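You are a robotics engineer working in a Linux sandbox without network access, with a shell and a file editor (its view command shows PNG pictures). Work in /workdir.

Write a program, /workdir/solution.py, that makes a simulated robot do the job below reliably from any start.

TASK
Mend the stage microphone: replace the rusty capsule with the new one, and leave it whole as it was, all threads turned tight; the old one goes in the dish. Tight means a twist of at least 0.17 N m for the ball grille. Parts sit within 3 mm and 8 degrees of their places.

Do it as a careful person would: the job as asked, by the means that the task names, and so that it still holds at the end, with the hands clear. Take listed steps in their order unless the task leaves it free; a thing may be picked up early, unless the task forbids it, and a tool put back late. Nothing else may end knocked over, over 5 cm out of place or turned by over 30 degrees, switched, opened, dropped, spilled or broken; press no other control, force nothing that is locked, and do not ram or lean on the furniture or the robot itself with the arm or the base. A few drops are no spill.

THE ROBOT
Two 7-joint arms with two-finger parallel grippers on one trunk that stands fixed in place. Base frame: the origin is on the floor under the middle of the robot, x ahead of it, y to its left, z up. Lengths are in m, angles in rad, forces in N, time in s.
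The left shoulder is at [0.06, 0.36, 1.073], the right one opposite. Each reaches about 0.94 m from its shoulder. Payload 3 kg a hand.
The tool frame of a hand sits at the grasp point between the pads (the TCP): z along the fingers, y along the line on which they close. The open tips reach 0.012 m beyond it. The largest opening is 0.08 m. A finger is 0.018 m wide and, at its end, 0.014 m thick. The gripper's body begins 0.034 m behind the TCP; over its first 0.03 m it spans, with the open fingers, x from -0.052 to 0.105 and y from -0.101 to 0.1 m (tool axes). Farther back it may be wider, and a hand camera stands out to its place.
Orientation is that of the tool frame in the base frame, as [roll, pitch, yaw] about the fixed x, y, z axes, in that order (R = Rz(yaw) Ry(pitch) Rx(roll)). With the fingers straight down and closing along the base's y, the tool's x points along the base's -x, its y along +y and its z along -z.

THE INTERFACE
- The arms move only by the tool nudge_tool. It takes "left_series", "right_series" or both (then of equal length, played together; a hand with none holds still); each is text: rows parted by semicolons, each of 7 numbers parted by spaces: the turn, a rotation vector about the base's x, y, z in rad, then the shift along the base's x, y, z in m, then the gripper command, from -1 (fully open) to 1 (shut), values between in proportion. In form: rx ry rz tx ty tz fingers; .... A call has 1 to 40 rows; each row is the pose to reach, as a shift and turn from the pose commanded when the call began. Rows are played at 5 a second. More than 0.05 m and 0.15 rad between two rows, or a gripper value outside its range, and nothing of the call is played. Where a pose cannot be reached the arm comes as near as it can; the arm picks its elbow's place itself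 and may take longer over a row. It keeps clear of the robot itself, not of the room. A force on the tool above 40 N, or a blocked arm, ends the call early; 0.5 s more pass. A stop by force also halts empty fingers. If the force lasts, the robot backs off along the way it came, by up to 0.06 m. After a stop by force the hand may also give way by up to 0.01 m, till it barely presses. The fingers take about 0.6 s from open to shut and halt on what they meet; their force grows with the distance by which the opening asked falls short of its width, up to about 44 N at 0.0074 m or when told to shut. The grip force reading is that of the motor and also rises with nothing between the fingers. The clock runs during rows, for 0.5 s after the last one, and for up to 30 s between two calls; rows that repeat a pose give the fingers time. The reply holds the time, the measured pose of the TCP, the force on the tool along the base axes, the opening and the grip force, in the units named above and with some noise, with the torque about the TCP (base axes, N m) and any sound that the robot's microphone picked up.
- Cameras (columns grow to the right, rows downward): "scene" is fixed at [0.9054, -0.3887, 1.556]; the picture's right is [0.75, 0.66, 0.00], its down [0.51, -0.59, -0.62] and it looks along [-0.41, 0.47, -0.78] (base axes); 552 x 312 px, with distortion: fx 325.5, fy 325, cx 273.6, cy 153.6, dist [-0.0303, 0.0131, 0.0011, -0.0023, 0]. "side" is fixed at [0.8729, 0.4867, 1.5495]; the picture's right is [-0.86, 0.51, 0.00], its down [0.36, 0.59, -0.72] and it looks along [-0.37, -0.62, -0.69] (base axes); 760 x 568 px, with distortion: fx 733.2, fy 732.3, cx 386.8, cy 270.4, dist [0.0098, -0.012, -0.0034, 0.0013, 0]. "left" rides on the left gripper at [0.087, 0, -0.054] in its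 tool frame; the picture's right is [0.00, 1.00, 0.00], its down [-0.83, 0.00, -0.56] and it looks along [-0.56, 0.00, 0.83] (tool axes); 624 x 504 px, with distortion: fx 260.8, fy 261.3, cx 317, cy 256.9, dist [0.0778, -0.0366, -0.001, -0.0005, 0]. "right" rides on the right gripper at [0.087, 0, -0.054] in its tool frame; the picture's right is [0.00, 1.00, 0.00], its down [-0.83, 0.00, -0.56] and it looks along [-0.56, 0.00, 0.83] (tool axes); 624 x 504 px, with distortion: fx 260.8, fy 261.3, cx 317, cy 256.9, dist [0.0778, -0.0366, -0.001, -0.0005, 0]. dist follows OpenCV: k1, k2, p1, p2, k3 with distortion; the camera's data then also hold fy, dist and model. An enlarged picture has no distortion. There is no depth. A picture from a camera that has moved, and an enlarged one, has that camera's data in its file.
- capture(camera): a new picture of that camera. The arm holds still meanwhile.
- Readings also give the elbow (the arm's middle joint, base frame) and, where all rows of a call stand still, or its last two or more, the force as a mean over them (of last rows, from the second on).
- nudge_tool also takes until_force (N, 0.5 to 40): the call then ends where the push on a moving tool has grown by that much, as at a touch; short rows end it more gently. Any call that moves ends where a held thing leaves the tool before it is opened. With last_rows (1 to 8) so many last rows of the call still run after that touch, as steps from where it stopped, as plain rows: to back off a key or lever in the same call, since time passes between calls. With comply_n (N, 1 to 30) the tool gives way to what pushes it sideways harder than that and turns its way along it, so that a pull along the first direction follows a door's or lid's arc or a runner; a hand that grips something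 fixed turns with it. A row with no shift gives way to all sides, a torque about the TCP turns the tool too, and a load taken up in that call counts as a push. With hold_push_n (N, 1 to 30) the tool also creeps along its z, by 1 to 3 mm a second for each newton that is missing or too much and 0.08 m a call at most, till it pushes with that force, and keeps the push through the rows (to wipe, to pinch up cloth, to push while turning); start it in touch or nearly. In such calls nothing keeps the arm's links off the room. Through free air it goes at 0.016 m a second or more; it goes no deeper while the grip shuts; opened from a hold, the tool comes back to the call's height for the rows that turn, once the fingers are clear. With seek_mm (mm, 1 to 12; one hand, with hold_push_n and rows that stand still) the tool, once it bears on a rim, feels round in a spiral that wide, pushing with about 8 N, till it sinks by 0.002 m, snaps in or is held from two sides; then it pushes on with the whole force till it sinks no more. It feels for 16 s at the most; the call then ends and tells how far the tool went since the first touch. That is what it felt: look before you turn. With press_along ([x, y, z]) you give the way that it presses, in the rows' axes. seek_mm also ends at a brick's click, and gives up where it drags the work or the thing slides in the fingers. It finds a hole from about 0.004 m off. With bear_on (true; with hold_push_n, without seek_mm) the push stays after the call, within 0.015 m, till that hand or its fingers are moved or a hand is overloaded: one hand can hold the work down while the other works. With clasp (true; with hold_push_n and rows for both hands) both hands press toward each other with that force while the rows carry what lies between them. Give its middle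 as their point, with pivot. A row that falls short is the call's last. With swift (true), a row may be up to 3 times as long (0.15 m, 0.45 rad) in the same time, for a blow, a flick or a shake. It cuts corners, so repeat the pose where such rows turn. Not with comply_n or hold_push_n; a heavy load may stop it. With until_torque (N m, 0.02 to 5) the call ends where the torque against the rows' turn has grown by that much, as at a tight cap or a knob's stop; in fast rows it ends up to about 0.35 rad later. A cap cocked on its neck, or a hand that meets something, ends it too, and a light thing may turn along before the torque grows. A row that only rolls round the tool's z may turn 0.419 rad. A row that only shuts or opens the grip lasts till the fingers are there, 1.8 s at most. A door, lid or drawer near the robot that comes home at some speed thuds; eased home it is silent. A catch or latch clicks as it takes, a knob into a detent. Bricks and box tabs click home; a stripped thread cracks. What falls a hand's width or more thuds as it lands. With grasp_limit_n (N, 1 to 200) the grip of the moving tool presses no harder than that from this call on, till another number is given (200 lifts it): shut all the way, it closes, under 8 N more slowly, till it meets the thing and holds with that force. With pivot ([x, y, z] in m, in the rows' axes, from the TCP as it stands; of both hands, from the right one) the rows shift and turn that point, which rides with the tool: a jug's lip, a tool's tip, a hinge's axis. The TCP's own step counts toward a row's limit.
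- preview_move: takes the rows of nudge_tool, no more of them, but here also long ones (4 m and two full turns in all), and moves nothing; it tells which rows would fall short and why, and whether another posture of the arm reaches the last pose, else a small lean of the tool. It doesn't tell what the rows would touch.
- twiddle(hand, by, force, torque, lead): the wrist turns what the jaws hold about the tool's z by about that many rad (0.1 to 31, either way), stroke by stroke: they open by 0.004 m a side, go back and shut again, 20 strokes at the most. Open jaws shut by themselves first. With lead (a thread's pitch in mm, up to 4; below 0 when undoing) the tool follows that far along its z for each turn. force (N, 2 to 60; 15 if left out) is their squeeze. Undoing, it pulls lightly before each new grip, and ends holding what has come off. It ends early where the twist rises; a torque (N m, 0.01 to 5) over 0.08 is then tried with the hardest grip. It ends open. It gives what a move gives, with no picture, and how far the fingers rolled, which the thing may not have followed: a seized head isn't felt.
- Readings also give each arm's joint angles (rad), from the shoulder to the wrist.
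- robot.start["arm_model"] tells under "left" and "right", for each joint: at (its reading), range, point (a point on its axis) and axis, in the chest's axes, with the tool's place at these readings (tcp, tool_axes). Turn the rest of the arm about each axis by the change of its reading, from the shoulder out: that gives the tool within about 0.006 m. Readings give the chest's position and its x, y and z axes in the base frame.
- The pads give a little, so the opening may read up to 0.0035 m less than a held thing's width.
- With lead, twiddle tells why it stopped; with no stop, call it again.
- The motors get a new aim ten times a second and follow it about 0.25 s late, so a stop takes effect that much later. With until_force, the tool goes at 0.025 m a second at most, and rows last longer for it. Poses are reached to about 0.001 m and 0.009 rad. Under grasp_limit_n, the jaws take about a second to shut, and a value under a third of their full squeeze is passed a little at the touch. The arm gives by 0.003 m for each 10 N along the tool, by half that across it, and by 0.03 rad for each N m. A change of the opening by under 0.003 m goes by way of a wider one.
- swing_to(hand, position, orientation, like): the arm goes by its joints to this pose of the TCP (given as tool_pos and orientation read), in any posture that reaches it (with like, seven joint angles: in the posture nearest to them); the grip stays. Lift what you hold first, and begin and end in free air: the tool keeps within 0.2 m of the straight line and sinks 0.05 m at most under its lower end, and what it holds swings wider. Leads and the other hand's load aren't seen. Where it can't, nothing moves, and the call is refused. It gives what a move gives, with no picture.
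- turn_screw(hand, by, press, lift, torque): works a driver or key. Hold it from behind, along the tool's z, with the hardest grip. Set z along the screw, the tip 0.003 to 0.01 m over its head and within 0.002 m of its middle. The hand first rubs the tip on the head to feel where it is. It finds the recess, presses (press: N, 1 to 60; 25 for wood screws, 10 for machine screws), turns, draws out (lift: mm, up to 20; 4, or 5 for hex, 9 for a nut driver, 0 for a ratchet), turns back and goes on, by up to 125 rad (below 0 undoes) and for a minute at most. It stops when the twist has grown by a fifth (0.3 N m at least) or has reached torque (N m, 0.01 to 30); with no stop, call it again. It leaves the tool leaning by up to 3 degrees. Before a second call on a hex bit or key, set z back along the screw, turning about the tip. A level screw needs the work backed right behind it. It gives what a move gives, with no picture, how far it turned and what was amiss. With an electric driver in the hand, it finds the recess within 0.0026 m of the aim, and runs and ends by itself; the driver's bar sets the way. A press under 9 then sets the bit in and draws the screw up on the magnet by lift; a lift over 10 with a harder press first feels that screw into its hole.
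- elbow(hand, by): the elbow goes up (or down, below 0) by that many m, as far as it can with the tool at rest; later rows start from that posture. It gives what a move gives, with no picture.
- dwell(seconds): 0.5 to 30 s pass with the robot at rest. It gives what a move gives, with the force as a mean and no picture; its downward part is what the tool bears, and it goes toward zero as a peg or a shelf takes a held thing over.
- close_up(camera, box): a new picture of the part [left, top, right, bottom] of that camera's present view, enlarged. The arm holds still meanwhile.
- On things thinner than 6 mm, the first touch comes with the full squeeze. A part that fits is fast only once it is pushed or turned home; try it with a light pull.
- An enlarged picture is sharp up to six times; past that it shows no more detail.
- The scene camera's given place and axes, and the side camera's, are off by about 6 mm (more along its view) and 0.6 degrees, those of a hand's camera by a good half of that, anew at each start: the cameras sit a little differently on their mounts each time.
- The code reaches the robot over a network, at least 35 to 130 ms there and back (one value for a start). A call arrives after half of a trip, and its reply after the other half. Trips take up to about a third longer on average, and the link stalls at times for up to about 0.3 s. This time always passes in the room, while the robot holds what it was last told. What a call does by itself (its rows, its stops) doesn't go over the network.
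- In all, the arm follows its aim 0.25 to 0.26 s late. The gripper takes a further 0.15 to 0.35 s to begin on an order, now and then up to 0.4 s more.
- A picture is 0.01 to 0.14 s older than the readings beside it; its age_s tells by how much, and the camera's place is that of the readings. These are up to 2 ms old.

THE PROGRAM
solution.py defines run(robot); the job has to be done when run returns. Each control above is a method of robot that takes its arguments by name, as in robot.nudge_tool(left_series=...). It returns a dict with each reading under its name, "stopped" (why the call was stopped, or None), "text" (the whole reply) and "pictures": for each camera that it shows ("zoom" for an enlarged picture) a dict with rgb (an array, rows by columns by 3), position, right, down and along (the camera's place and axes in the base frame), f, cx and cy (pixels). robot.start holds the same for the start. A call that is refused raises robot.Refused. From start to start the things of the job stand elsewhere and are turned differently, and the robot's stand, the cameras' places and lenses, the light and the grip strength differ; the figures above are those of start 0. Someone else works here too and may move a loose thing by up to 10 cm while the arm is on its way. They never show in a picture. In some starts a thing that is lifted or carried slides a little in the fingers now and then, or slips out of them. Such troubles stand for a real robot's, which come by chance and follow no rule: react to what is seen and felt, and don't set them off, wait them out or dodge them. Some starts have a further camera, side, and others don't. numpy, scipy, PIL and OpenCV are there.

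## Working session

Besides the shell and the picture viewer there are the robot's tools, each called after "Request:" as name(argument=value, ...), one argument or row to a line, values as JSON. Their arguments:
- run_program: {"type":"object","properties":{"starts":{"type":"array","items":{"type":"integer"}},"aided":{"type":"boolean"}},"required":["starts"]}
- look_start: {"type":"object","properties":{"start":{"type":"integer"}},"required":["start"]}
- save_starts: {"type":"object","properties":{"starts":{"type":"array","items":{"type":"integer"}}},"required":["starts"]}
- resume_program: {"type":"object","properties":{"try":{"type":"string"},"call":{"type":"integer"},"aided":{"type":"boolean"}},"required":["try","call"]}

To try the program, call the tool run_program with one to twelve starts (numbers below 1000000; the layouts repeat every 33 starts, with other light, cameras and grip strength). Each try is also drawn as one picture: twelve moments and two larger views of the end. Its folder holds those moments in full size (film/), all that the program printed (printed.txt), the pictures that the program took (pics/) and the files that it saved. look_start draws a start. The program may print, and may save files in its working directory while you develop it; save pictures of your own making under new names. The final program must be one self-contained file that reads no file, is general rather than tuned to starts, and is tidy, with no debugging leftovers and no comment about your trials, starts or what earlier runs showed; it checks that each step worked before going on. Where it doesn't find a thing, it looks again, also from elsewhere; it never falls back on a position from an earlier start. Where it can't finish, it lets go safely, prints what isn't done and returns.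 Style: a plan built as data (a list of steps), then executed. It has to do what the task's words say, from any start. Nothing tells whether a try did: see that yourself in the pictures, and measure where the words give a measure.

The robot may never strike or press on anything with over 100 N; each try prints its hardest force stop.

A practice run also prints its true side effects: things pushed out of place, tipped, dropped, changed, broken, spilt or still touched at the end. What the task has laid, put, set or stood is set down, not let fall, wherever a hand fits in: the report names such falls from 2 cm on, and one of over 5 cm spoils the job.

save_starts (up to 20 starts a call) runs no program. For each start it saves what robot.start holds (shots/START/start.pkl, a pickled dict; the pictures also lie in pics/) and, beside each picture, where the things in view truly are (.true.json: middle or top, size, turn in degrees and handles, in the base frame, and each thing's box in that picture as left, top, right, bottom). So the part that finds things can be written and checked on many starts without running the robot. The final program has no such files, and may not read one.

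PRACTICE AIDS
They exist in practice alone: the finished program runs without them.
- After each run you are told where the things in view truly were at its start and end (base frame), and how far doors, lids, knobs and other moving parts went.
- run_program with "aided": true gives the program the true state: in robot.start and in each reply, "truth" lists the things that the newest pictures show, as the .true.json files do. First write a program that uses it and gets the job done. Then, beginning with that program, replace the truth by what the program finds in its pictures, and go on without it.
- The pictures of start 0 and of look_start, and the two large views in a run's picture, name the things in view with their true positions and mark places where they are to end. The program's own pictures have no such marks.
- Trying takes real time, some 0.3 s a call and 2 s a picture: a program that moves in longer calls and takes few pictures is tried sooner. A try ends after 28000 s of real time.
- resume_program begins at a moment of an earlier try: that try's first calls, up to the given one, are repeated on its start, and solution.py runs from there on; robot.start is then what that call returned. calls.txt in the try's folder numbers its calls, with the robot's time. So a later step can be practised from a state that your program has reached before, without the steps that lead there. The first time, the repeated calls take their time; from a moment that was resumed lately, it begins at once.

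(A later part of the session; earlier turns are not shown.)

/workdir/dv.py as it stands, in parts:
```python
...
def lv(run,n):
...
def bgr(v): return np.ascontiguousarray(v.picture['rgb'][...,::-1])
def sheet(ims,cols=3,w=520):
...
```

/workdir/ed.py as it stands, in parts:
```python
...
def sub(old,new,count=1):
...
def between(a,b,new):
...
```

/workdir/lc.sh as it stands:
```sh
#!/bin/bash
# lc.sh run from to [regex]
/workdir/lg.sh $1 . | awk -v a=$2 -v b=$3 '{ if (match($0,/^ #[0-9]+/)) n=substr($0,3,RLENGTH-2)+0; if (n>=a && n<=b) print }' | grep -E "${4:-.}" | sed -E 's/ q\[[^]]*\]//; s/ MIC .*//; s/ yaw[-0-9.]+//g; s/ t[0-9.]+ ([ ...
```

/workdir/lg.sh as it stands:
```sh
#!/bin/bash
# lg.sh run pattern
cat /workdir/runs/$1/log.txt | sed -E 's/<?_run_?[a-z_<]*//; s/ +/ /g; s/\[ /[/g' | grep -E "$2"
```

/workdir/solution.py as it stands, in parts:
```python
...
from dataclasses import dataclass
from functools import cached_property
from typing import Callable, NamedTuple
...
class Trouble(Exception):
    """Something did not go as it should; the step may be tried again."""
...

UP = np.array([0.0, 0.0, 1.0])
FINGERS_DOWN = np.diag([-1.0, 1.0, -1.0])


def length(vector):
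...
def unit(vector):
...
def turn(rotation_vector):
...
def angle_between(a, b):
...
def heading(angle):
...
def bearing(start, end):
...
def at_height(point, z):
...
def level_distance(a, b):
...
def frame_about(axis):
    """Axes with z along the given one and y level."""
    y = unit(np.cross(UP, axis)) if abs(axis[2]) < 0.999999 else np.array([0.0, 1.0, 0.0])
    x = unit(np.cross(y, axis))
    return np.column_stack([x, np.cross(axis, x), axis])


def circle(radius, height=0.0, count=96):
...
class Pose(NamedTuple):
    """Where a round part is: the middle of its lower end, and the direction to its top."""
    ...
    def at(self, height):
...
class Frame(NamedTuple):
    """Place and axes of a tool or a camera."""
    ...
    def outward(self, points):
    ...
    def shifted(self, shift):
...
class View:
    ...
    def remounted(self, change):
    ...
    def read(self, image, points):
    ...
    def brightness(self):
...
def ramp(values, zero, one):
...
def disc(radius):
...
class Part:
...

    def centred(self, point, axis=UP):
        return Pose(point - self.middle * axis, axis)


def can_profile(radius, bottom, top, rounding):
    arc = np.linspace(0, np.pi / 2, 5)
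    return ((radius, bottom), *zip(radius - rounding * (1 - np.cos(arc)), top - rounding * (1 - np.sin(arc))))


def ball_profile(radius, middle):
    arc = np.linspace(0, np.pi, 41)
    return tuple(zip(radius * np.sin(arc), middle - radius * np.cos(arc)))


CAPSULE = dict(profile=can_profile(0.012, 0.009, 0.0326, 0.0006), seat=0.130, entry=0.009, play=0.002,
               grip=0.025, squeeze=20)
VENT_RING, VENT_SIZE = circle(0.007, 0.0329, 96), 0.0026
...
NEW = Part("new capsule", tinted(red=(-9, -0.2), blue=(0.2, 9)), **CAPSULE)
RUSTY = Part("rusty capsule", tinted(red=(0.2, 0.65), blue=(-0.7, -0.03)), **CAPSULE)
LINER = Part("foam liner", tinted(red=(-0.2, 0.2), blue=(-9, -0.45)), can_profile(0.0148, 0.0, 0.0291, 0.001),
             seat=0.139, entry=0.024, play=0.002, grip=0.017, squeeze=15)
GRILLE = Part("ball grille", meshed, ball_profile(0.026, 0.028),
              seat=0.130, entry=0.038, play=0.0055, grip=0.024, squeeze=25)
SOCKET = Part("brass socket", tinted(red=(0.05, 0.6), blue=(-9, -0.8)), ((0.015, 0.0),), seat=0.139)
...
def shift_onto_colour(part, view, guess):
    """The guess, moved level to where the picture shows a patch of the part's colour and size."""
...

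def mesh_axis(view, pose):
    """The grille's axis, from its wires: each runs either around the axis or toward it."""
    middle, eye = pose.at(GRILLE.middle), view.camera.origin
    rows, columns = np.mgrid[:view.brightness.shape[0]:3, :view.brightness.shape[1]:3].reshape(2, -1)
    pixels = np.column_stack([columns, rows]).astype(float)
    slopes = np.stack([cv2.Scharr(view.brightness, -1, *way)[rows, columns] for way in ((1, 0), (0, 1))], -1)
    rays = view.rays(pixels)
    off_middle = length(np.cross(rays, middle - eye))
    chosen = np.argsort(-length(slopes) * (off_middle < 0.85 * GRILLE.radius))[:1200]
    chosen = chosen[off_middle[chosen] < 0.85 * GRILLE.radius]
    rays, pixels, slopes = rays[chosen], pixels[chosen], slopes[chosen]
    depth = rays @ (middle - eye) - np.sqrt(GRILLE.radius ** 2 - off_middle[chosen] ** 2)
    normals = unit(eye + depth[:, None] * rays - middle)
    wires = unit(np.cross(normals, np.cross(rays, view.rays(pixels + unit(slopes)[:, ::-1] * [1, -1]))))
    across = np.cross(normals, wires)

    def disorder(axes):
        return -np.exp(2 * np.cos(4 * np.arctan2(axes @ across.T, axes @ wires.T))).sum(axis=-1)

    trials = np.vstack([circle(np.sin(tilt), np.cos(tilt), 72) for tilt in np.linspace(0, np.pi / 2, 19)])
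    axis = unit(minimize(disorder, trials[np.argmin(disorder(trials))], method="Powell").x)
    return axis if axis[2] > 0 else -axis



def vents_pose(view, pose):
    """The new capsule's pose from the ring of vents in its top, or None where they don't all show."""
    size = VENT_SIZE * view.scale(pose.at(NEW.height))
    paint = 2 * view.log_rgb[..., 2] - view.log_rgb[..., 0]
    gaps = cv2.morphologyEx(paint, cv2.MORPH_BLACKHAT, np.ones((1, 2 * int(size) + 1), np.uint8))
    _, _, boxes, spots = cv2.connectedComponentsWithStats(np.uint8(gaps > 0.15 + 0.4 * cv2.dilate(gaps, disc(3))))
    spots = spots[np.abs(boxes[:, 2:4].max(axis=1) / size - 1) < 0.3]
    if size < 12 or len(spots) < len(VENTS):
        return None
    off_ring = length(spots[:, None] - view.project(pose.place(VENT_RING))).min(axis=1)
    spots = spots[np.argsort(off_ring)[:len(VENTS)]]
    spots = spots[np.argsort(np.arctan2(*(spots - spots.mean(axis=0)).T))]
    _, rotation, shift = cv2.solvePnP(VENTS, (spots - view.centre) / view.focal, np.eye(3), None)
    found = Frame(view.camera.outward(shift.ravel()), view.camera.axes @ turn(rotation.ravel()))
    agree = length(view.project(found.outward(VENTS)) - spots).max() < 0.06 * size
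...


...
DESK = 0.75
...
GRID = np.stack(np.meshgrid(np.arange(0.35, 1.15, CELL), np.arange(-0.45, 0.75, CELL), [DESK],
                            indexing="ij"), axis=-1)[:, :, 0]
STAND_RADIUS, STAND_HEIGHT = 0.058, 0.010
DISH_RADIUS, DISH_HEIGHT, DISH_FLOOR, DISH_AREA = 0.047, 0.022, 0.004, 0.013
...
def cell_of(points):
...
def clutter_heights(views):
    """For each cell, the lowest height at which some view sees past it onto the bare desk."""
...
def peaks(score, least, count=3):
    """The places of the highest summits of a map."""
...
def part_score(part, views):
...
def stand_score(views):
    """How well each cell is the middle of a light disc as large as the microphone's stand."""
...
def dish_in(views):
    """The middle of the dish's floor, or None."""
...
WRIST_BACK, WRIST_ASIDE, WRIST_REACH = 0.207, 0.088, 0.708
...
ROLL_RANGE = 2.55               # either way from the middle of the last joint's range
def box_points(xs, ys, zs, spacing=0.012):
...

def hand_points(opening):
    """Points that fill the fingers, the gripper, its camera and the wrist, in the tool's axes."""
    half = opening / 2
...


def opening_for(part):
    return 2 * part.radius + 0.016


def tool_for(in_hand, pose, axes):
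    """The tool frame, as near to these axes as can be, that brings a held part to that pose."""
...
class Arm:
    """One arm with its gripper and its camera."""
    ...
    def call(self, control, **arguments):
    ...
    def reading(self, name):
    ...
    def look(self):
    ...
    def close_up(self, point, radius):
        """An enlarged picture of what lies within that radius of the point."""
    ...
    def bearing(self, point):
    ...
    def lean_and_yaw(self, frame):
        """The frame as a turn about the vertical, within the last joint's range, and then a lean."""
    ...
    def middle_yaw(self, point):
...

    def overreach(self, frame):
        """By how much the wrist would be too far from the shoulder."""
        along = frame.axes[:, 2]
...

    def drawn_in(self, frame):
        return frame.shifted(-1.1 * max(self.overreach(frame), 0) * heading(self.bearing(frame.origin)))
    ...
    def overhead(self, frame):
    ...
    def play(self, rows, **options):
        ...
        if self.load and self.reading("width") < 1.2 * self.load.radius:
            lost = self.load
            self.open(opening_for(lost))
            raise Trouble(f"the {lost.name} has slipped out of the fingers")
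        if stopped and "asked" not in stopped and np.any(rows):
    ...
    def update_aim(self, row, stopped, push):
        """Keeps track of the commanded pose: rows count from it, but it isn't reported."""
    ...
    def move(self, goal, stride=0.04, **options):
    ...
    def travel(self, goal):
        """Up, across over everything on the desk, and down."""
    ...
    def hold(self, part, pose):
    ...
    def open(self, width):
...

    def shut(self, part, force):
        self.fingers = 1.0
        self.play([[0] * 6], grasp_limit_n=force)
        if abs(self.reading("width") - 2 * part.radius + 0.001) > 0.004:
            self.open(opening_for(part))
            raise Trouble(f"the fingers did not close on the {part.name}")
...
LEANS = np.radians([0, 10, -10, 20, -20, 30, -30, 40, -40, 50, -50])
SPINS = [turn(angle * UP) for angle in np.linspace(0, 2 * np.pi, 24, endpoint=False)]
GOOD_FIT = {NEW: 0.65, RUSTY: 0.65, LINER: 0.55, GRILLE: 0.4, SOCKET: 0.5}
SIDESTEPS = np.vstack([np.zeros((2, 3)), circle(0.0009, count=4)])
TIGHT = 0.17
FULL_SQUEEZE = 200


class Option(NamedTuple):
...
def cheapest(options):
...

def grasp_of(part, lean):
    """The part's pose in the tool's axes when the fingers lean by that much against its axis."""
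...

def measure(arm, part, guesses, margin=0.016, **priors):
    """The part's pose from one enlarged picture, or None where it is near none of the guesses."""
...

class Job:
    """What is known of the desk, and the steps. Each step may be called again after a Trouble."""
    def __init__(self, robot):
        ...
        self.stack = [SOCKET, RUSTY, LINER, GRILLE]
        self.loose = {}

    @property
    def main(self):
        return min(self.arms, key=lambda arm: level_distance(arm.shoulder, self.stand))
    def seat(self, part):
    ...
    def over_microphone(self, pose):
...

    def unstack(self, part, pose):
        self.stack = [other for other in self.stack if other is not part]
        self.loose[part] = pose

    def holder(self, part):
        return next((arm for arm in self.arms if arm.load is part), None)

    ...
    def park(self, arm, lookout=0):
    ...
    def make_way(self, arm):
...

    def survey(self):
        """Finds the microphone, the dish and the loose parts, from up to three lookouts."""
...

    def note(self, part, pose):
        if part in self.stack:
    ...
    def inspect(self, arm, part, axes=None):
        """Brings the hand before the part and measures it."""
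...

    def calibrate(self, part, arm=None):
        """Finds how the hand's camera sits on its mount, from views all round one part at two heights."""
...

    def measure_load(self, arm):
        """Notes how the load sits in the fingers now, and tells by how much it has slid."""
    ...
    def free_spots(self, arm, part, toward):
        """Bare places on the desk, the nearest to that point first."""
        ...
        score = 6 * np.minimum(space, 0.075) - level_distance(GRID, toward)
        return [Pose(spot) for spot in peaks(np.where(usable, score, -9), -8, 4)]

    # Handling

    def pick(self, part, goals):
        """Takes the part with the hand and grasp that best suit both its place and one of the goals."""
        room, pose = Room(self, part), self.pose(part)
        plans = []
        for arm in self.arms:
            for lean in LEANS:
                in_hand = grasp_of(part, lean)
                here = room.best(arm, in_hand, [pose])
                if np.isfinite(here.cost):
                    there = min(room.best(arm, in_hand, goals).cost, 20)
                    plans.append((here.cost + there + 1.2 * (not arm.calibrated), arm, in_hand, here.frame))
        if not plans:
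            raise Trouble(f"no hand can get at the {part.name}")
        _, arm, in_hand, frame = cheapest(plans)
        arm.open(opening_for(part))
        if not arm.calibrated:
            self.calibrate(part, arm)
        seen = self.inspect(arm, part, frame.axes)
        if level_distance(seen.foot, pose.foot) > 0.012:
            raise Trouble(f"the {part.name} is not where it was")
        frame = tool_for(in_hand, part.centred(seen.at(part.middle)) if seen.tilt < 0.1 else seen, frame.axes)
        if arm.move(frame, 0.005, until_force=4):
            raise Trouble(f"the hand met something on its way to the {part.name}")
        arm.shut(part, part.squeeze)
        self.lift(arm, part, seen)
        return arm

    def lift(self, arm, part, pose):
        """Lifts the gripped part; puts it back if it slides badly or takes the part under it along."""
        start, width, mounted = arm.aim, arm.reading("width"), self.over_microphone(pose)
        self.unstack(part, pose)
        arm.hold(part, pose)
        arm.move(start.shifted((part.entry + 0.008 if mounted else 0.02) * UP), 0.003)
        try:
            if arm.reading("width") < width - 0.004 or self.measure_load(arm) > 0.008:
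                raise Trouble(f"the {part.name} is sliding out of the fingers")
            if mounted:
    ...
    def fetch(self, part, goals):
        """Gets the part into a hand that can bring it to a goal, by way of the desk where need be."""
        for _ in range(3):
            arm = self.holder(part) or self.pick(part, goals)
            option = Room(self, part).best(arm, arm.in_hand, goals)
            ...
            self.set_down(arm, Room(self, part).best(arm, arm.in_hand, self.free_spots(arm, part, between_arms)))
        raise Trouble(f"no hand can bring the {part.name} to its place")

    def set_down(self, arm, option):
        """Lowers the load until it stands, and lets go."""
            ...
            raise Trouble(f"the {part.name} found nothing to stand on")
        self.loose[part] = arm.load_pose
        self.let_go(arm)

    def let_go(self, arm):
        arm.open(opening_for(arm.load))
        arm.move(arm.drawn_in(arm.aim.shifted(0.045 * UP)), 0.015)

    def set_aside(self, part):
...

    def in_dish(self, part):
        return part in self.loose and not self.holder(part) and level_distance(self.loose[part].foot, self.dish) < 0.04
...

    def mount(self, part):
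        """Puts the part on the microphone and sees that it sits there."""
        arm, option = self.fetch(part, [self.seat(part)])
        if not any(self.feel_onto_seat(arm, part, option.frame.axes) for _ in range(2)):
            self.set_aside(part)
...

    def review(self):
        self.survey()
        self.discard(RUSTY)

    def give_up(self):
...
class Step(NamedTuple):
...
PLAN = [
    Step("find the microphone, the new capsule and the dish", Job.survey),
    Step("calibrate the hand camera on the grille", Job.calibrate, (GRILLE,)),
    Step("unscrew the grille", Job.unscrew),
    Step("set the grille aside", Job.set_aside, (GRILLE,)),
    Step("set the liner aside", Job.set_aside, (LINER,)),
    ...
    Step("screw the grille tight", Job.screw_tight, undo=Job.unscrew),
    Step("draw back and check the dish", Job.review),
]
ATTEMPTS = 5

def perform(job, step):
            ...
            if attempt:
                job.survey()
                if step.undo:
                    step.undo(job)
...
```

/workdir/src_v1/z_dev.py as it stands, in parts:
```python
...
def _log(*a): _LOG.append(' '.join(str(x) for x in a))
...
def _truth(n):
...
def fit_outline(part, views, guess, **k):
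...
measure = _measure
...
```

```bash
cd /workdir && cat > t_c.py <<'E'
from dv import *
ims=[bgr(lv('022_start17',n)) for n in (33,35,37,41)]+[bgr(lv('022_start19',n)) for n in (32,34,38)]
sheet(ims,4,420)
E
python t_c.py; ./lc.sh 022_start22 108 127
```

```text
 #108 l move<let_go<set_down<set_aside n6 p[696.8 198.5 820.3] err[-0.27 0.33 0.5 ] F[-0.7 0. 1.1] Mz0.04 w0.0454
STEP put the rusty capsule in the dish call 108 cpu13
 #109 l open<pick<fetch<discard n1 p[696.8 198.5 820.2] err[-0.2 0.25 0.28] F[0.2 0.1 -0.2] Mz0.01 w0.0404
 #110 l travel<inspect<pick<fetch<discard n12 p[807.1 277.9 966.7] err[-3.08 -0.25 1.89] F[0.3 -0.3 0.2] Mz0.01 w0.0404
 #111 view 31 left close_up
 fit rusty capsule guess [821.47 278.15 880. ] [0. 0. 1.] -> [821.93 278.32 879.71] [-0.01 0. 1. ] q1.00 
 fit rusty capsule guess [821.73 278.36 880. ] [0. 0. 1.] -> [821.96 278.33 879.72] [-0.01 0. 1. ] q1.00 
 MEASURE inspect<pick<fetch<discard rusty capsule [821.8 278.36 896.01] z879.7 tilt0.5 TRUE [820. 279. 897.] z0.88 tilt0
 #112 l move<pick<fetch<discard n15 p[822.8 278.8 904.3] err[1.04 0.42 -0.41] F[0.9 0.3 0.1] Mz0.01 w0.0404 {'until_force': 4}
 #113 l shut<pick<fetch<discard n1 p[823.1 278.8 904.2] err[1.08 0.32 -0.41] F[0.5 -0.9 0.3] Mz-0.03 w0.0233 {'grasp_limit_n': 20}
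 #114 l move<lift<pick<fetch<discard n8 p[822.2 278.3 922. ] err[0.18 -0.18 0.39] F[-1.3 -0.3 0.4] Mz0.01 w0.0233 [820. 278. 914.] z0.898 tilt0
 #115 view 32 left close_up
 fit rusty capsule guess [821.03 277.82 897.51] [-0.01 0. 1. ] -> [821.06 277.92 897.95] [-0.01 0. 1. ] q0.98 
 fit rusty capsule guess [821.03 277.82 892.51] [-0.01 0. 1. ] -> [821.02 277.92 891.67] [-0.01 0. 1. ] q0.19 
 fit rusty capsule guess [821.03 277.82 887.51] [-0.01 0. 1. ] -> [821.04 277.93 891.27] [-0.01 0. 1. ] q0.18 
 fit rusty capsule guess [821.03 277.82 882.51] [-0.01 0. 1. ] -> [821.04 277.88 880.99] [-0.01 0. 1. ] q0.09 
 MEASURE measure_load<lift<pick<fetch<discard rusty capsule [820.92 277.97 914.25] z897.9 tilt0.5 TRUE [820. 278. 914.] z0.898 tilt0
 #116 l travel<inspect<lift<pick<fetch<discard n6 p[807.8 277.9 970.6] err[0.69 -0.56 -2.13] F[-0.2 -0.4 -0.6] Mz-0.02 w0.0233 [805. 278. 963.] z0.946 tilt0
 #117 view 33 left close_up
 fit brass socket guess [821.76 278.38 889. ] [0. 0. 1.] -> [821.61 278.55 888.97] [0. -0. 1.] q1.00 
 fit brass socket guess [820.93 278.48 889. ] [0. 0. 1.] -> [821.61 278.55 888.97] [0. -0. 1.] q1.00 
 MEASURE inspect<lift<pick<fetch<discard brass socket [821.61 278.55 888.97] z889.0 tilt0.0 TRUE [820. 279. 820.] z0.75 tilt0
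 >> nudge_tool heard: thud | stopped in row 11 (left hand): the held thing left the tool; the commanded pose is now the measured one
 #119 l open<play<travel<discard n1 p[762.8 24.1 971. ] err[0. 0. 0.2] F[-0.2 0.5 0.1] Mz-0.01 w0.04
 #119 l travel<discard n11 p[762.8 24.1 971. ] err[-0.04 -0.47 -0.1 ] F[-0.2 0.5 0.1] Mz-0.01 w0.04
PRINT While trying to put the rusty capsule in the dish: the rusty capsule has slipped out of the fingers.
 #120 l travel<park<survey n16 p[461.4 331.3 1202.8] err[1.4 1.2 -0.2] F[-1.1 0.2 0. ] Mz0.0 w0.04
 #121 view 34 left look
 #122 view 35 right look
 #123 view 36 left close_up
 fit new capsule guess [782. 165. 750.] [0. 0. 1.] -> [775.81 168.88 750.12] [-0. -0. 1.] q1.00 
 fit new capsule guess [775.32 169.13 750. ] [0. 0. 1.] -> [775.86 168.86 750.12] [-0.01 0. 1. ] q1.00 
 MEASURE search<survey new capsule [775.73 168.88 766.42] z750.1 tilt0.3 TRUE [774. 168. 766.] z0.75 tilt0
 #124 view 37 left close_up
 fit rusty capsule guess [821.61 278.55 880. ] [0. 0. 1.] -> [814.39 276.09 881.01] [0.3 0.12 0.95] q0.00 
 fit rusty capsule guess [799.13 204. 880. ] [0. 0. 1.] -> [796.36 198.6 880.56] [0.02 0.25 0.97] q0.00 
 fit rusty capsule guess [787.58 208.33 889. ] [0. 0. 1.] -> [784. 202.94 889.93] [0.15 0.23 0.96] q0.00 
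 MEASURE search<survey rusty capsule None TRUE [772. -14. 766.] z0.752 tilt90
 #125 view 38 left close_up
 fit rusty capsule guess [770. -12. 750.] [0. 0. 1.] -> [759.22 -12.07 753.33] [0.67 -0.05 0.74] q0.46 
 fit rusty capsule guess [772.37 -7.32 750. ] [0. 0. 1.] -> [781.82 3.21 756.32] [-0.55 -0.44 0.71] q0.76 
 MEASURE search<survey rusty capsule [772.78 -3.91 767.86] z756.3 tilt44.9 TRUE [772. -14. 766.] z0.752 tilt90
 #126 view 39 left close_up
 fit foam liner guess [707. 204. 750.] [0. 0. 1.] -> [698.95 206.74 751.17] [0. -0.01 1. ] q1.00 
 fit foam liner guess [699.97 206.15 750. ] [0. 0. 1.] -> [698.98 206.72 751.07] [0.01 -0.01 1. ] q1.00 
 MEASURE search<survey foam liner [699.02 206.62 765.72] z751.2 tilt0.6 TRUE [698. 206. 764.] z0.75 tilt0
 #127 view 40 left close_up
 fit ball grille guess [704. 378. 750.] [0. 0. 1.] -> [704.22 379.77 750.64] [0. 0. 1.] q0.91 
 fit ball grille guess [704.76 379.78 750. ] [0. 0. 1.] -> [704.25 379.78 750.6 ] [0. 0. 1.] q0.91 
 MEASURE search<survey ball grille [704.23 379.78 777.64] z750.6 tilt0.6 TRUE [703. 379. 777.] z0.75 tilt0
STEP plug the new capsule in call 127 cpu16
```

View /workdir/v/a.png

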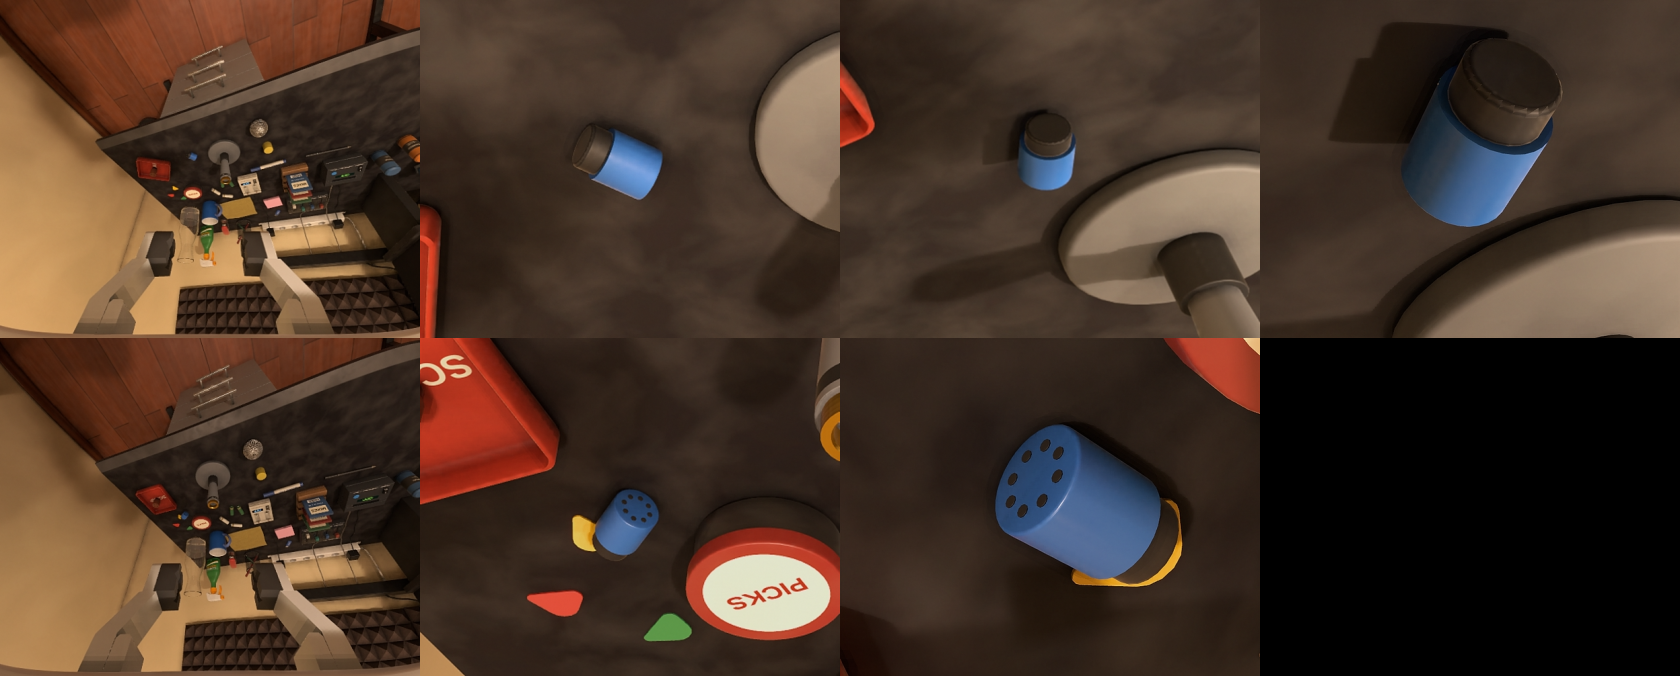

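```bash
cd /workdir && rm -rf src_v2 && cp -r src src_v2 && cat > e_.py <<'E'
from ed import *
# ---- parts
sub('''    def centred(self, point, axis=UP):
        return Pose(point - self.middle * axis, axis)
''','''    def centred(self, point, axis=UP):
        return Pose(point - self.middle * axis, axis)

    def base(self, pose):
        """The point under its middle at the level on which it rests in that pose."""
        lowest = min(np.dot(self.profile, [-np.sin(pose.tilt), np.cos(pose.tilt)]).min(), 0)
        return at_height(pose.at(self.middle), pose.foot[2] + lowest)

    def resting(self, base, axis=UP):
        pose = self.centred(base, axis)
        return Pose(pose.foot + base - self.base(pose), axis)

    def span(self, in_hand=None):
        """Its width between the fingers, which hold it by its sides or else by its ends."""
        return self.height if in_hand and abs(in_hand.axis[1]) > 0.7 else 2 * self.radius
''')
between('def mesh_axis(view, pose):','def vents_pose','''def fit_all_round(part, views, guess, calibrate, height_known):
    """One pose for views from all sides. What they are off by in common is put down to the mount."""
    singles = [fit_outline(part, [view], shift_onto_colour(part, view, guess), tilt=0.03).pose.at(part.middle)
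               for view in views]
    middle = np.mean(singles, axis=0) if calibrate else np.median(singles, axis=0)
    if height_known:
        middle[2] = guess.at(part.middle)[2]
    offset = np.median([(middle - single) @ view.camera.axes for single, view in zip(singles, views)], axis=0)
    rough = np.append(offset, np.zeros(3)) * calibrate
    fit = fit_outline(part, [view.remounted(rough) for view in views], part.centred(middle, guess.axis),
                      lift=1e-4 if height_known else 0.003, tilt=1e-3 if part is GRILLE else 0.2, calibrate=calibrate)
    return fit._replace(remount=rough + fit.remount if calibrate else rough)


def mesh_wires(view, middle):
    """Directions along and across the clearest wires of the grille in the view."""
    eye = view.camera.origin
    rows, columns = np.mgrid[:view.brightness.shape[0]:3, :view.brightness.shape[1]:3].reshape(2, -1)
    pixels = np.column_stack([columns, rows]).astype(float)
    slopes = np.stack([cv2.Scharr(view.brightness, -1, *way)[rows, columns] for way in ((1, 0), (0, 1))], -1)
    rays = view.rays(pixels)
    off_middle = length(np.cross(rays, middle - eye))
    chosen = np.argsort(-length(slopes) * (off_middle < 0.85 * GRILLE.radius))[:1200]
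    chosen = chosen[off_middle[chosen] < 0.85 * GRILLE.radius]
    rays, pixels, slopes = rays[chosen], pixels[chosen], slopes[chosen]
    depth = rays @ (middle - eye) - np.sqrt(GRILLE.radius ** 2 - off_middle[chosen] ** 2)
    normals = unit(eye + depth[:, None] * rays - middle)
    along = unit(np.cross(normals, np.cross(rays, view.rays(pixels + unit(slopes)[:, ::-1] * [1, -1]))))
    return along, np.cross(normals, along)


def mesh_axis(views, middle):
    """The grille's axis, from its wires: each runs either around the axis or toward it."""
    along, across = np.hstack([mesh_wires(view, middle) for view in views])

    def disorder(axes):
        return -np.exp(2 * np.cos(4 * np.arctan2(axes @ across.T, axes @ along.T))).sum(axis=-1)

    trials = np.vstack([circle(np.sin(tilt), np.cos(tilt), 72) for tilt in np.linspace(0, np.pi / 2, 19)])
    axis = unit(minimize(disorder, trials[np.argmin(disorder(trials))], method="Powell").x)
    return axis if axis[2] > 0 else -axis


def top_axis(part, views, pose):
    """Which way a capsule or the liner points: its top is plain near the rim, and its foot is not."""
    evidence = 0
    for view in views:
        facing = unit(view.camera.origin - pose.at(part.middle)) @ pose.axis
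        end = part.height if facing > 0 else part.profile[0][1]
        inner, outer = (view.read(view.log_rgb, pose.place(circle(share * part.radius, end))) for share in (0.76, 0.9))
        evidence += facing ** 3 * (0.5 - ramp(length(inner - outer).mean(), 0, 0.4))
    return pose.axis if evidence > 0 else -pose.axis


''')
# ---- arm
sub('''def hand_points(opening):''','''@lru_cache
def hand_points(opening):''')
sub('from functools import cached_property','from functools import cached_property, lru_cache')
sub('''def opening_for(part):
    return 2 * part.radius + 0.016
''','''def opening_for(part, in_hand=None):
    return part.span(in_hand) + 0.016
''')
between('''    def overreach(self, frame):''','''    def drawn_in''','''    def wrist(self, frame):
        along = frame.axes[:, 2]
        flange = frame.origin - WRIST_BACK * along
        return flange + WRIST_ASIDE * unit(np.cross(along, np.cross(self.shoulder - flange, along)))

    def overreach(self, frame):
        """By how much the wrist would be too far from the shoulder."""
        return length(self.wrist(frame) - self.shoulder) - WRIST_REACH

''')
sub('''            lost = self.load
            self.open(opening_for(lost))
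''','''            lost = self.load
            self.open(opening_for(lost, self.in_hand))
''')
sub('''    def shut(self, part, force):''','''    def shut(self, part, force, in_hand=None):''')
sub('''        if abs(self.reading("width") - 2 * part.radius + 0.001) > 0.004:
            self.open(opening_for(part))''','''        if abs(self.reading("width") - part.span(in_hand) + 0.001) > 0.004:
            self.open(opening_for(part, in_hand))''')
# ---- job
between('LEANS = ','GOOD_FIT','''SPINS = [turn(angle * UP) for angle in np.linspace(0, 2 * np.pi, 24, endpoint=False)]
ATTITUDES = [UP, *circle(1.0, count=12)[:6]]    # standing and lying, as far as outlines differ
ASKEW = 0.15                                    # a part that tilts by more does not stand
SLACK = 0.25                                    # a part let go at this tilt still settles as meant
FOREARM = box_points((-0.05, 0.05), (-0.05, 0.05), (-0.055, -0.03), 0.025)
''')
between('def grasp_of(part, lean):','def measure(','''def grasps_of(part):
    """The part's poses in the tool's axes: held by its ends, or by its sides at any angle."""
    sides = [np.array([-np.sin(angle), 0, -np.cos(angle)]) for angle in np.radians(range(0, 360, 10))]
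    return [Pose(-part.grip * axis, axis) for axis in sides] + [Pose(-part.height / 2 * ACROSS, ACROSS)]


def clear_of(base, frame):
    """The tool frame, raised if need be so that the finger tips stay above that level."""
    return frame.shifted(max(base[2] + 0.017 - frame.origin[2], 0) * UP)


''')
sub('''UP = np.array([0.0, 0.0, 1.0])
''','''UP = np.array([0.0, 0.0, 1.0])
ACROSS = np.array([0.0, 1.0, 0.0])      # in a tool's axes, the line on which the fingers close
''')
sub('''if abs(axis[2]) < 0.999999 else np.array([0.0, 1.0, 0.0])''','''if abs(axis[2]) < 0.999999 else ACROSS''')
between('def measure(','class Job:','''def measure(arm, part, guesses, margin=0.016, leeway=0.0, **priors):
    """The part's pose from one enlarged picture, or None where it is near none of the guesses."""
    view = arm.close_up(np.mean([guess.at(part.middle) for guess in guesses], axis=0), 1.3 * part.radius + margin)
    held = arm.load is part
    starts = guesses if held else guesses[:1] + [shift_onto_colour(part, view, guess) for guess in guesses]
    if part in (GRILLE, SOCKET):
        priors.update(tilt=1e-3)
    if held and part is NEW:
        for start in starts:
            if pose := vents_pose(view, start):
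                return pose
    if held and part in (NEW, RUSTY):   # their gloss mirrors the hand, which blurs the outline
        priors.update(tilt=1e-3, away=1e-4)
        leeway = 0.3
    fit = max((fit_outline(part, [view], start, **priors) for start in starts),
              key=lambda each: each.quality - 0.1 * angle_between(each.pose.axis, guesses[0].axis))
    if fit.quality < GOOD_FIT[part] - leeway:
        return None
    middle = fit.pose.at(part.middle)
    return GRILLE.centred(middle, mesh_axis([view], middle)) if part is GRILLE else fit.pose


class Room:
    """What a hand has to keep clear of while it handles one part."""

    def __init__(self, job, part):
        self.job, self.part = job, part
        self.solid, self.clutter = np.full(GRID.shape[:2], 0.001), job.clutter.copy()
        self.clutter[level_distance(GRID, job.dish) < 1.7 * DISH_RADIUS] = DISH_HEIGHT
        self.clutter[level_distance(GRID, job.dish) < DISH_RADIUS] = DISH_FLOOR
        columns = [(job.stand, STAND_RADIUS, STAND_HEIGHT), (job.stand, 0.02, SOCKET.seat)]
        for other in (NEW, RUSTY, LINER, GRILLE):
            middle = job.pose(other).at(other.middle)
            if other is part:
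                self.clutter[level_distance(GRID, middle) < part.radius + 0.01] = 0
            else:
                columns.append((middle, other.radius, middle[2] - DESK + other.height - other.middle))
        for middle, radius, height in columns:
            self.solid = np.maximum(self.solid, height * (level_distance(GRID, middle) < radius + 0.002))
        self.margins = [(3, self.clutter), (1, cv2.dilate(self.clutter, disc(4))),
                        (10, cv2.dilate(self.solid, disc(3))), (3, cv2.dilate(self.solid, disc(8)))]

    def crowding(self, points):
        cells, heights = cell_of(points), points[:, 2] - DESK
        if np.any(self.solid[cells] > heights):
            return np.inf
        return sum(weight * np.sqrt(np.mean(tops[cells] > heights)) for weight, tops in self.margins)

    def cost(self, arm, frame, opening):
        lean, yaw = arm.lean_and_yaw(frame)
        overreach = arm.overreach(frame)
        if overreach > 0 or abs(yaw - arm.middle_yaw(frame.origin)) > ROLL_RANGE:
            return np.inf
        points = np.vstack([frame.outward(hand_points(opening)), arm.wrist(frame) + FOREARM])
        like_blocked = sum(np.sum((frame.axes * other.axes).sum(axis=0) ** 8 * [1, 2, 0])
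                           for other in self.job.blocked if length(other.origin - frame.origin) < 0.02)
        return (self.crowding(points) + like_blocked + length(lean) + 0.3 * ramp(overreach, -0.015, 0)
                + 0.08 * abs(yaw - arm.bearing(frame.origin)))

    def options(self, arm, in_hand, pose, slack):
        """The tool frames, all round the part's axis, that hold it in that pose or tilted by the slack."""
        part, on_microphone = self.part, self.job.over_microphone(pose)
        if on_microphone and (slack or arm is not self.job.main):
            return
        base, to_tool = part.base(pose), frame_about(in_hand.axis).T @ turn(slack * ACROSS)
        for axes in frame_about(pose.axis) @ SPINS @ to_tool:
            if axes[2, 2] < -np.cos(MOST_LEAN):
                held = part.resting(base, axes @ in_hand.axis)
                frame = clear_of(base, Frame(held.foot - axes @ in_hand.foot, axes))
                yield Option(self.cost(arm, frame, opening_for(part, in_hand)) + 2 * abs(slack), frame, held)

    def best(self, arm, in_hand, poses, slacks=(0, SLACK, -SLACK)):
        """The best way to hold the part in one of these poses; the earlier ones are preferred."""
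        best = Option(np.inf)
        for rank, pose in enumerate(poses):
            for slack in slacks:
                if 0.15 * rank + 2 * abs(slack) < best.cost:
                    option = cheapest(self.options(arm, in_hand, pose, slack))
                    best = cheapest([best, option._replace(cost=option.cost + 0.15 * rank)])
        return best

    def viewpoint(self, arm, point, axes, distance, all_round=False):
        """A free tool frame with these axes that has the point before the fingers; with `all_round`
        the hand can also turn there."""
        frame = arm.drawn_in(Frame(point - distance * axes[:, 2], axes))
        tops = np.maximum(self.solid, self.clutter * all_round * (level_distance(GRID, point) > 0.06))
        hand = np.vstack(hand_points(opening_for(self.part)) @ (SPINS if all_round else SPINS[:1]))
        points = frame.outward(hand)
        return arm.drawn_in(frame.shifted(max(np.max(DESK + tops[cell_of(points)] + 0.01 - points[:, 2]), 0) * UP))


''')
sub('''SPINS = [turn(angle * UP) for angle in np.linspace(0, 2 * np.pi, 24, endpoint=False)]''','''SPINS = turn(np.outer(np.radians(range(0, 360, 15)), UP))
MOST_LEAN = 1.0                                 # of a hand, from pointing straight down''')
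sub('''        self.loose = {}
''','''        self.loose = {}
        self.lifted = set()     # parts that were taken up and not set down since
        self.blocked = []       # tool frames on the way to which a hand met something
''')
between('''    def survey(self):''','''    def note(self''','''    def survey(self, part=SOCKET):
        """Finds the microphone, the dish and that part, from up to three lookouts."""
        missing = {"microphone", "dish"}
        for lookout in range(3):
            for arm in self.arms:
                self.park(arm, lookout)
            self.views = {arm: arm.look() for arm in self.arms}
            views = list(self.views.values())
            self.clutter, stands, dish = clutter_heights(views), peaks(stand_score(views), 0.63), dish_in(views)
            if stands:
                if self.stand is None or level_distance(stands[0], self.stand) > 0.012:
                    self.stand = stands[0]
                missing.discard("microphone")
            if dish is not None:
                self.dish = dish
                missing.discard("dish")
            if not missing and (part in self.stack or self.holder(part) or self.search(part)):
                return
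        raise Trouble("not found: " + (", ".join(sorted(missing)) or part.name))

    def search(self, part):
        """Finds a loose part. One that has fallen or does not plainly stand is looked at from all round."""
        doubtful = []
        for pose in self.sightings(part):
            if part not in self.lifted and pose.tilt < ASKEW:
                self.loose[part] = pose
                return True
            if all(level_distance(pose.at(part.middle), other.at(part.middle)) > 0.025 for other in doubtful):
                doubtful.append(pose)
        for pose in doubtful:
            self.loose[part] = pose
            with suppress(Trouble):
                self.examine(part)
                return True
        return False

    def sightings(self, part):
        """What has the part's colour and shape, on the desk and on the microphone, the likeliest first."""
        nearness = -level_distance(GRID, self.pose(part).foot)
        patches = []
        for arm, view in self.views.items():
            score = part_score(part, [view])
            rank = np.where(score > 0.3, score + nearness + 0.2 * arm.calibrated, -9)
            patches += [(-rank[cell_of(place)], arm, place) for place in peaks(rank, -1, 4)]
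        if part in self.lifted or self.over_microphone(self.pose(part)):
            patches += [(-9, self.main, self.seat(part).at(part.entry / 2))]
        for _, arm, place in sorted(patches, key=lambda patch: patch[0]):
            guesses = [part.resting(place, axis) for axis in attitudes_of(part)]
            pose = measure(arm, part, guesses, margin=0.025, leeway=0.15 * (part in self.lifted), lift=0.01)
            if pose and abs(part.base(pose)[2] - place[2]) < 0.03:
                yield pose

''')
sub('''def clear_of(''','''def attitudes_of(part):
    """Axes of the part as it stands or lies, as far as its outline tells them apart."""
    return [UP] if part is GRILLE else [UP, *circle(1.0, count=12)[:6]]


def clear_of(''')
sub('''ATTITUDES = [UP, *circle(1.0, count=12)[:6]]    # standing and lying, as far as outlines differ
''','')
between('''    def calibrate(self, part, arm=None):''','''    def measure_load''','''    def examine(self, part, arm=None):
        """Measures the part from all round. The first time, this also tells how the camera sits on its mount."""
        middle, room, views = self.pose(part).at(part.middle), Room(self, part), []
        arm = arm or min(self.arms, key=lambda each: level_distance(each.shoulder, middle) - 0.2 * (each is self.main))
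        self.make_way(arm)
        for distance, sense in ((0.09, 1), (0.025, -1))[:1 if arm.calibrated else 2]:
            for yaw in arm.middle_yaw(middle) + sense * np.radians([120, 0, -120]):
                stop = room.viewpoint(arm, middle, turn(yaw * UP) @ FINGERS_DOWN, distance, all_round=True)
                (arm.move if views else arm.travel)(stop)
                views.append(arm.close_up(middle, 1.3 * part.radius + 0.022))
                if part not in self.stack:
                    self.clutter = np.minimum(self.clutter, clutter_heights([arm.look()]))
        fit = max((fit_all_round(part, views, part.centred(middle, axis), not arm.calibrated, part in self.stack)
                   for axis in attitudes_of(part)), key=lambda each: each.quality)
        if fit.quality < GOOD_FIT[part] or length(fit.remount[:3]) > 0.012:
            raise Trouble(f"the views of the {part.name} do not agree")
        arm.mount, arm.calibrated = arm.mount + fit.remount, True
        middle, views = fit.pose.at(part.middle), [view.remounted(fit.remount) for view in views]
        axis = mesh_axis(views, middle) if part is GRILLE else top_axis(part, views, fit.pose)
        self.note(part, part.centred(middle, axis))

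    def calibrate(self):
        self.inspect(self.main, GRILLE)
        self.examine(GRILLE, self.main)

''')
between('''        return [Pose(spot) for spot in peaks(np.where(usable''','''    def lift(self''','''        return [Pose(spot) for spot in peaks(np.where(usable, score, -9), -8, 4)]

    def stopovers(self, arm, part):
        """Where and how to leave the part for a better grasp: standing, or else lying so that a
        leaning hand can stand it up."""
        spots = self.free_spots(arm, part, np.mean([each.shoulder for each in self.arms], axis=0))
        return spots + [part.resting(spot.foot, heading(self.main.bearing(spot.foot) + aside))
                        for spot in spots for aside in (2.1, -2.1)]

    # Handling

    def plan_pick(self, part, goals, detour):
        """The hand, grasp and tool frame that best suit both the part's place and one of the goals,
        or, at the cost of the detour, a stopover."""
        room, plans = Room(self, part), []
        for arm in self.arms:
            stopovers = self.stopovers(arm, part)
            for in_hand in grasps_of(part):
                here = room.best(arm, in_hand, [self.pose(part)], slacks=[0])
                for direct, places in ((True, goals), (False, stopovers)):
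                    cost = here.cost + 1.2 * (not arm.calibrated) + detour * (not direct)
                    if cost < cheapest(plans)[0]:
                        plans.append((cost + room.best(arm, in_hand, places).cost, arm, in_hand, here.frame, direct))
        if not np.isfinite(cheapest(plans)[0]):
            raise Trouble(f"no hand can get at the {part.name}")
        return cheapest(plans)[1:]

    def pick(self, part, arm, in_hand, frame):
        expected = self.pose(part).at(part.middle)
        arm.open(opening_for(part, in_hand))
        if not arm.calibrated:
            self.examine(part, arm)
        seen = self.inspect(arm, part, frame.axes)
        if level_distance(seen.at(part.middle), expected) > 0.015:
            raise Trouble(f"the {part.name} is not where it was")
        frame = tool_for(in_hand, part.centred(seen.at(part.middle)) if seen.tilt < 0.1 else seen, frame.axes)
        if arm.move(clear_of(part.base(seen), frame), 0.005, until_force=4):
            self.blocked.append(frame)
            raise Trouble(f"the hand met something on its way to the {part.name}")
        arm.shut(part, part.squeeze, in_hand)
        self.lift(arm, part, seen)

''')
sub('''        self.unstack(part, pose)
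        arm.hold(part, pose)
''','''        self.stack = [other for other in self.stack if other is not part]
        self.loose[part] = pose
        self.lifted.add(part)
        arm.hold(part, pose)
''')
between('''    def unstack(self''','''    def holder(''','')
between('''        for _ in range(3):
            arm = self.holder(part) or self.pick''','''        raise Trouble(f"no hand can bring''','''        for detour in (3, 10, 10, 10):
            arm, direct = self.holder(part), True
            if arm is None:
                arm, in_hand, frame, direct = self.plan_pick(part, goals, detour)
                self.pick(part, arm, in_hand, frame)
            room = Room(self, part)
            option = room.best(arm, arm.in_hand, goals)
            if direct and np.isfinite(option.cost):
                return arm, option
            self.set_down(arm, room.best(arm, arm.in_hand, self.stopovers(arm, part)))
''')
sub('''        self.loose[part] = arm.load_pose
        self.let_go(arm)

    def let_go(self, arm):
        arm.open(opening_for(arm.load))
''','''        left = arm.load_pose
        settled = UP * np.sign(left.axis[2]) if abs(left.axis[2]) > 0.7 else unit(at_height(left.axis, 0))
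        self.loose[part] = part.resting(part.base(left), settled)
        self.let_go(arm)

    def let_go(self, arm):
        self.lifted.discard(arm.load)
        arm.open(opening_for(arm.load, arm.in_hand))
''')
between('''    def in_dish(self, part):''','''    def mount(self''','''    def dish_places(self, part):
        """Poses in the dish: standing if that can be, in the middle or a little nearer."""
        way = heading((self.holder(part) or self.main).bearing(self.dish))
        return [part.resting(self.dish - shift * way, axis)
                for axis in (UP, -UP, way, -way, np.cross(way, UP)) for shift in (0, 0.012, 0.022)]

    def discard(self, part):
        """Sets the part down in the dish, unless it has been set down there."""
        if part in self.lifted or level_distance(self.pose(part).at(part.middle), self.dish) > 0.04:
            arm, option = self.fetch(part, self.dish_places(part))
            self.make_way(arm)
            arm.travel(Room(self, part).viewpoint(arm, self.dish, option.frame.axes, 0.22))
            dish = dish_in([arm.look()])
            if dish is None or level_distance(dish, self.dish) > 0.018:
                raise Trouble("the dish is not where it was")
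            self.dish = dish
            self.set_down(*self.fetch(part, self.dish_places(part)))

''')
sub('''        arm, option = self.fetch(part, [self.seat(part)])
''','''        if self.pose(part).tilt > ASKEW:
            self.set_aside(part)
        arm, option = self.fetch(part, [self.seat(part)])
''')
sub('''    def review(self):
        self.survey()
        self.discard(RUSTY)
''','''    def review(self, part):
        self.survey(part)
        self.discard(part)

    def draw_back(self):
        for arm in self.arms:
            self.park(arm)
''')
sub('''the dish", Job.survey),''','''the dish", Job.survey, (NEW,)),''')
sub('''Job.calibrate, (GRILLE,)),''','''Job.calibrate),''')
sub('''    Step("draw back and check the dish", Job.review),''','''    Step("see that the rusty capsule is still in the dish", Job.review, (RUSTY,)),
    Step("draw the hands back", Job.draw_back),''')
sub('''                job.survey()
''','''                job.survey(*step.arguments)
''')
sub('ATTEMPTS = 5','ATTEMPTS = 7')
E
python e_.py; cat >> src/z_dev.py <<'E'
_ex0 = Job.examine
def _examine(self, part, arm=None):
    n = len(_LOG); first = _n[0] + 1
    try: _ex0(self, part, arm)
    finally:
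        _LOG[n:] = [l for l in _LOG[n:] if not l.startswith('    fit')]
        p = self.pose(part); _log('  EXAMINE', part.name, 'views', first, _n[0], p.at(part.height/2)*1e3, p.axis, 'tilt%.0f' % np.degrees(p.tilt), 'TRUE', _truth(part.name))
Job.examine = _examine
_far0 = fit_all_round
def fit_all_round(part, views, guess, *a):
    f = _far0(part, views, guess, *a); _log('    round', guess.axis, '->', f.pose.at(part.middle) * 1e3, f.pose.axis, 'q%.2f' % f.quality, f.remount * 1e3); return f
_pp0 = Job.plan_pick
def _plan_pick(self, part, goals, detour):
    t = _tm.process_time(); r = _pp0(self, part, goals, detour); lean, yaw = r[0].lean_and_yaw(r[2])
    _log('  PLAN', part.name, r[0].side, 'in_hand', r[1].axis, 'lean%.0f' % np.degrees(length(lean)), 'camz%.2f' % r[2].axes[2, 0], 'yaw%.0f' % np.degrees(yaw), 'direct', r[3], 'cpu%.1f' % (_tm.process_time() - t)); return r
Job.plan_pick = _plan_pick
E
cat > src/zz_drop.py <<'E'
# ======================= DEV: lets go of each part once in mid-air, to exercise the recovery
_rng = [None]; _todo = {}
_travel0 = Arm.travel
def _travel(self, goal):
    if _rng[0] is None:
        _rng[0] = np.random.default_rng(int(abs(self.robot.start['pictures']['left']['f']) * 1e4) + SEED)
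        _todo.update({p: 1 for p in DROP})
    if self.load and _todo.get(self.load):
        _todo[self.load] -= 1; lost = self.load
        stops = [self.aim, self.overhead(self.aim), self.overhead(goal), goal]
        frames = [frame for leg in zip(stops, stops[1:]) for frame in self.between(*leg, 0.04)]
        if length(goal.origin - self.aim.origin) < 0.09:
            _todo[lost] += 1; return _travel0(self, goal)
        k = int(_rng[0].integers(2, max(3, len(frames) - 5))); rows = self.rows(frames[:k + 4])
        txt = "; ".join(" ".join(f"{v:.5f}" for v in [*row, 1 if i < k else -1]) for i, row in enumerate(rows))
        self.readings = self.call('nudge_tool', **{f'{self.side}_series': txt}); self.update_aim(np.array(rows[-1]), self.readings['stopped'] or '', 0)
        self.open(opening_for(lost)); raise Trouble(f'TEST DROP of the {lost.name}')
    return _travel0(self, goal)
Arm.travel = _travel
E
cat > build.sh <<'E'
#!/bin/bash
cd /workdir
cat src/[a-e]_*.py > solution.py
if [ "$1" = dev ] || [ "$1" = drop ]; then cat src/z_dev.py >> solution.py; fi
if [ "$1" = drop ]; then echo "SEED = ${2:-0}; DROP = [${3:-GRILLE, LINER, RUSTY, NEW}]" >> solution.py; cat src/zz_drop.py >> solution.py; fi
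python -c "import solution" && wc -l solution.py
E
./build.sh drop 0
```

```text
1415 solution.py
```

Request:
run_program(
  starts=[17],
  aided=true,
)

```text
start 17: the program ran to its end; ended at 278 s after 312 calls; force stops 0; side effects: sm grille on the floor; picture: runs/023_start17/film.png
truly, at the start (base frame, m): stage microphone handle middle [0.786, 0.258, 0.82], turned -129.0 degrees; new capsule middle [0.744, 0.139, 0.766], turned -153.0 degrees; ball grille middle [0.786, 0.258, 0.907], turned -129.0 degrees; scrap top [0.771, -0.025, 0.754], turned 148.0 degrees; dish middle [0.771, -0.025, 0.761], turned 148.0 degrees
truly, at the end (base frame, m): stage microphone handle middle [0.786, 0.258, 0.82], turned -129.0 degrees; new capsule middle [0.744, 0.139, 0.766], turned -153.0 degrees; foam liner middle [0.785, 0.258, 0.904], turned -129.0 degrees; ball grille middle [-0.053, 0.865, 0.025], turned -170.0 degrees; scrap top [0.771, -0.025, 0.754], turned 148.0 degrees
truly, parts that move: charger switch turns from -12 (shut) to 12 (open) degrees: -12 at the start, -12 to -12 on the way, -12 at the end; second spring contact slides from 0 (shut) to 4 (open) mm: -0 at the start, -0 to -0 on the way, -0 at the end; first spring contact slides from 0 (shut) to 4 (open) mm: -0 at the start, -0 to -0 on the way, -0 at the end
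#75 While trying to set the grille aside: TEST DROP of the ball grille.
#113 While trying to set the grille aside: not found: ball grille.
#152 While trying to set the grille aside: not found: ball grille.
#191 While trying to set the grille aside: not found: ball grille.
#230 While trying to set the grille aside: not found: ball grille.
#269 While trying to set the grille aside: not found: ball grille.
#308 While trying to set the grille aside: not found: ball grille.
#312 Not done: set the grille aside; set the liner aside; put the rusty capsule in the dish; plug the new capsule in; put the liner back; put the grille back; screw the grille tight; see that the rusty capsule is still in the dish; draw the hands back.
```

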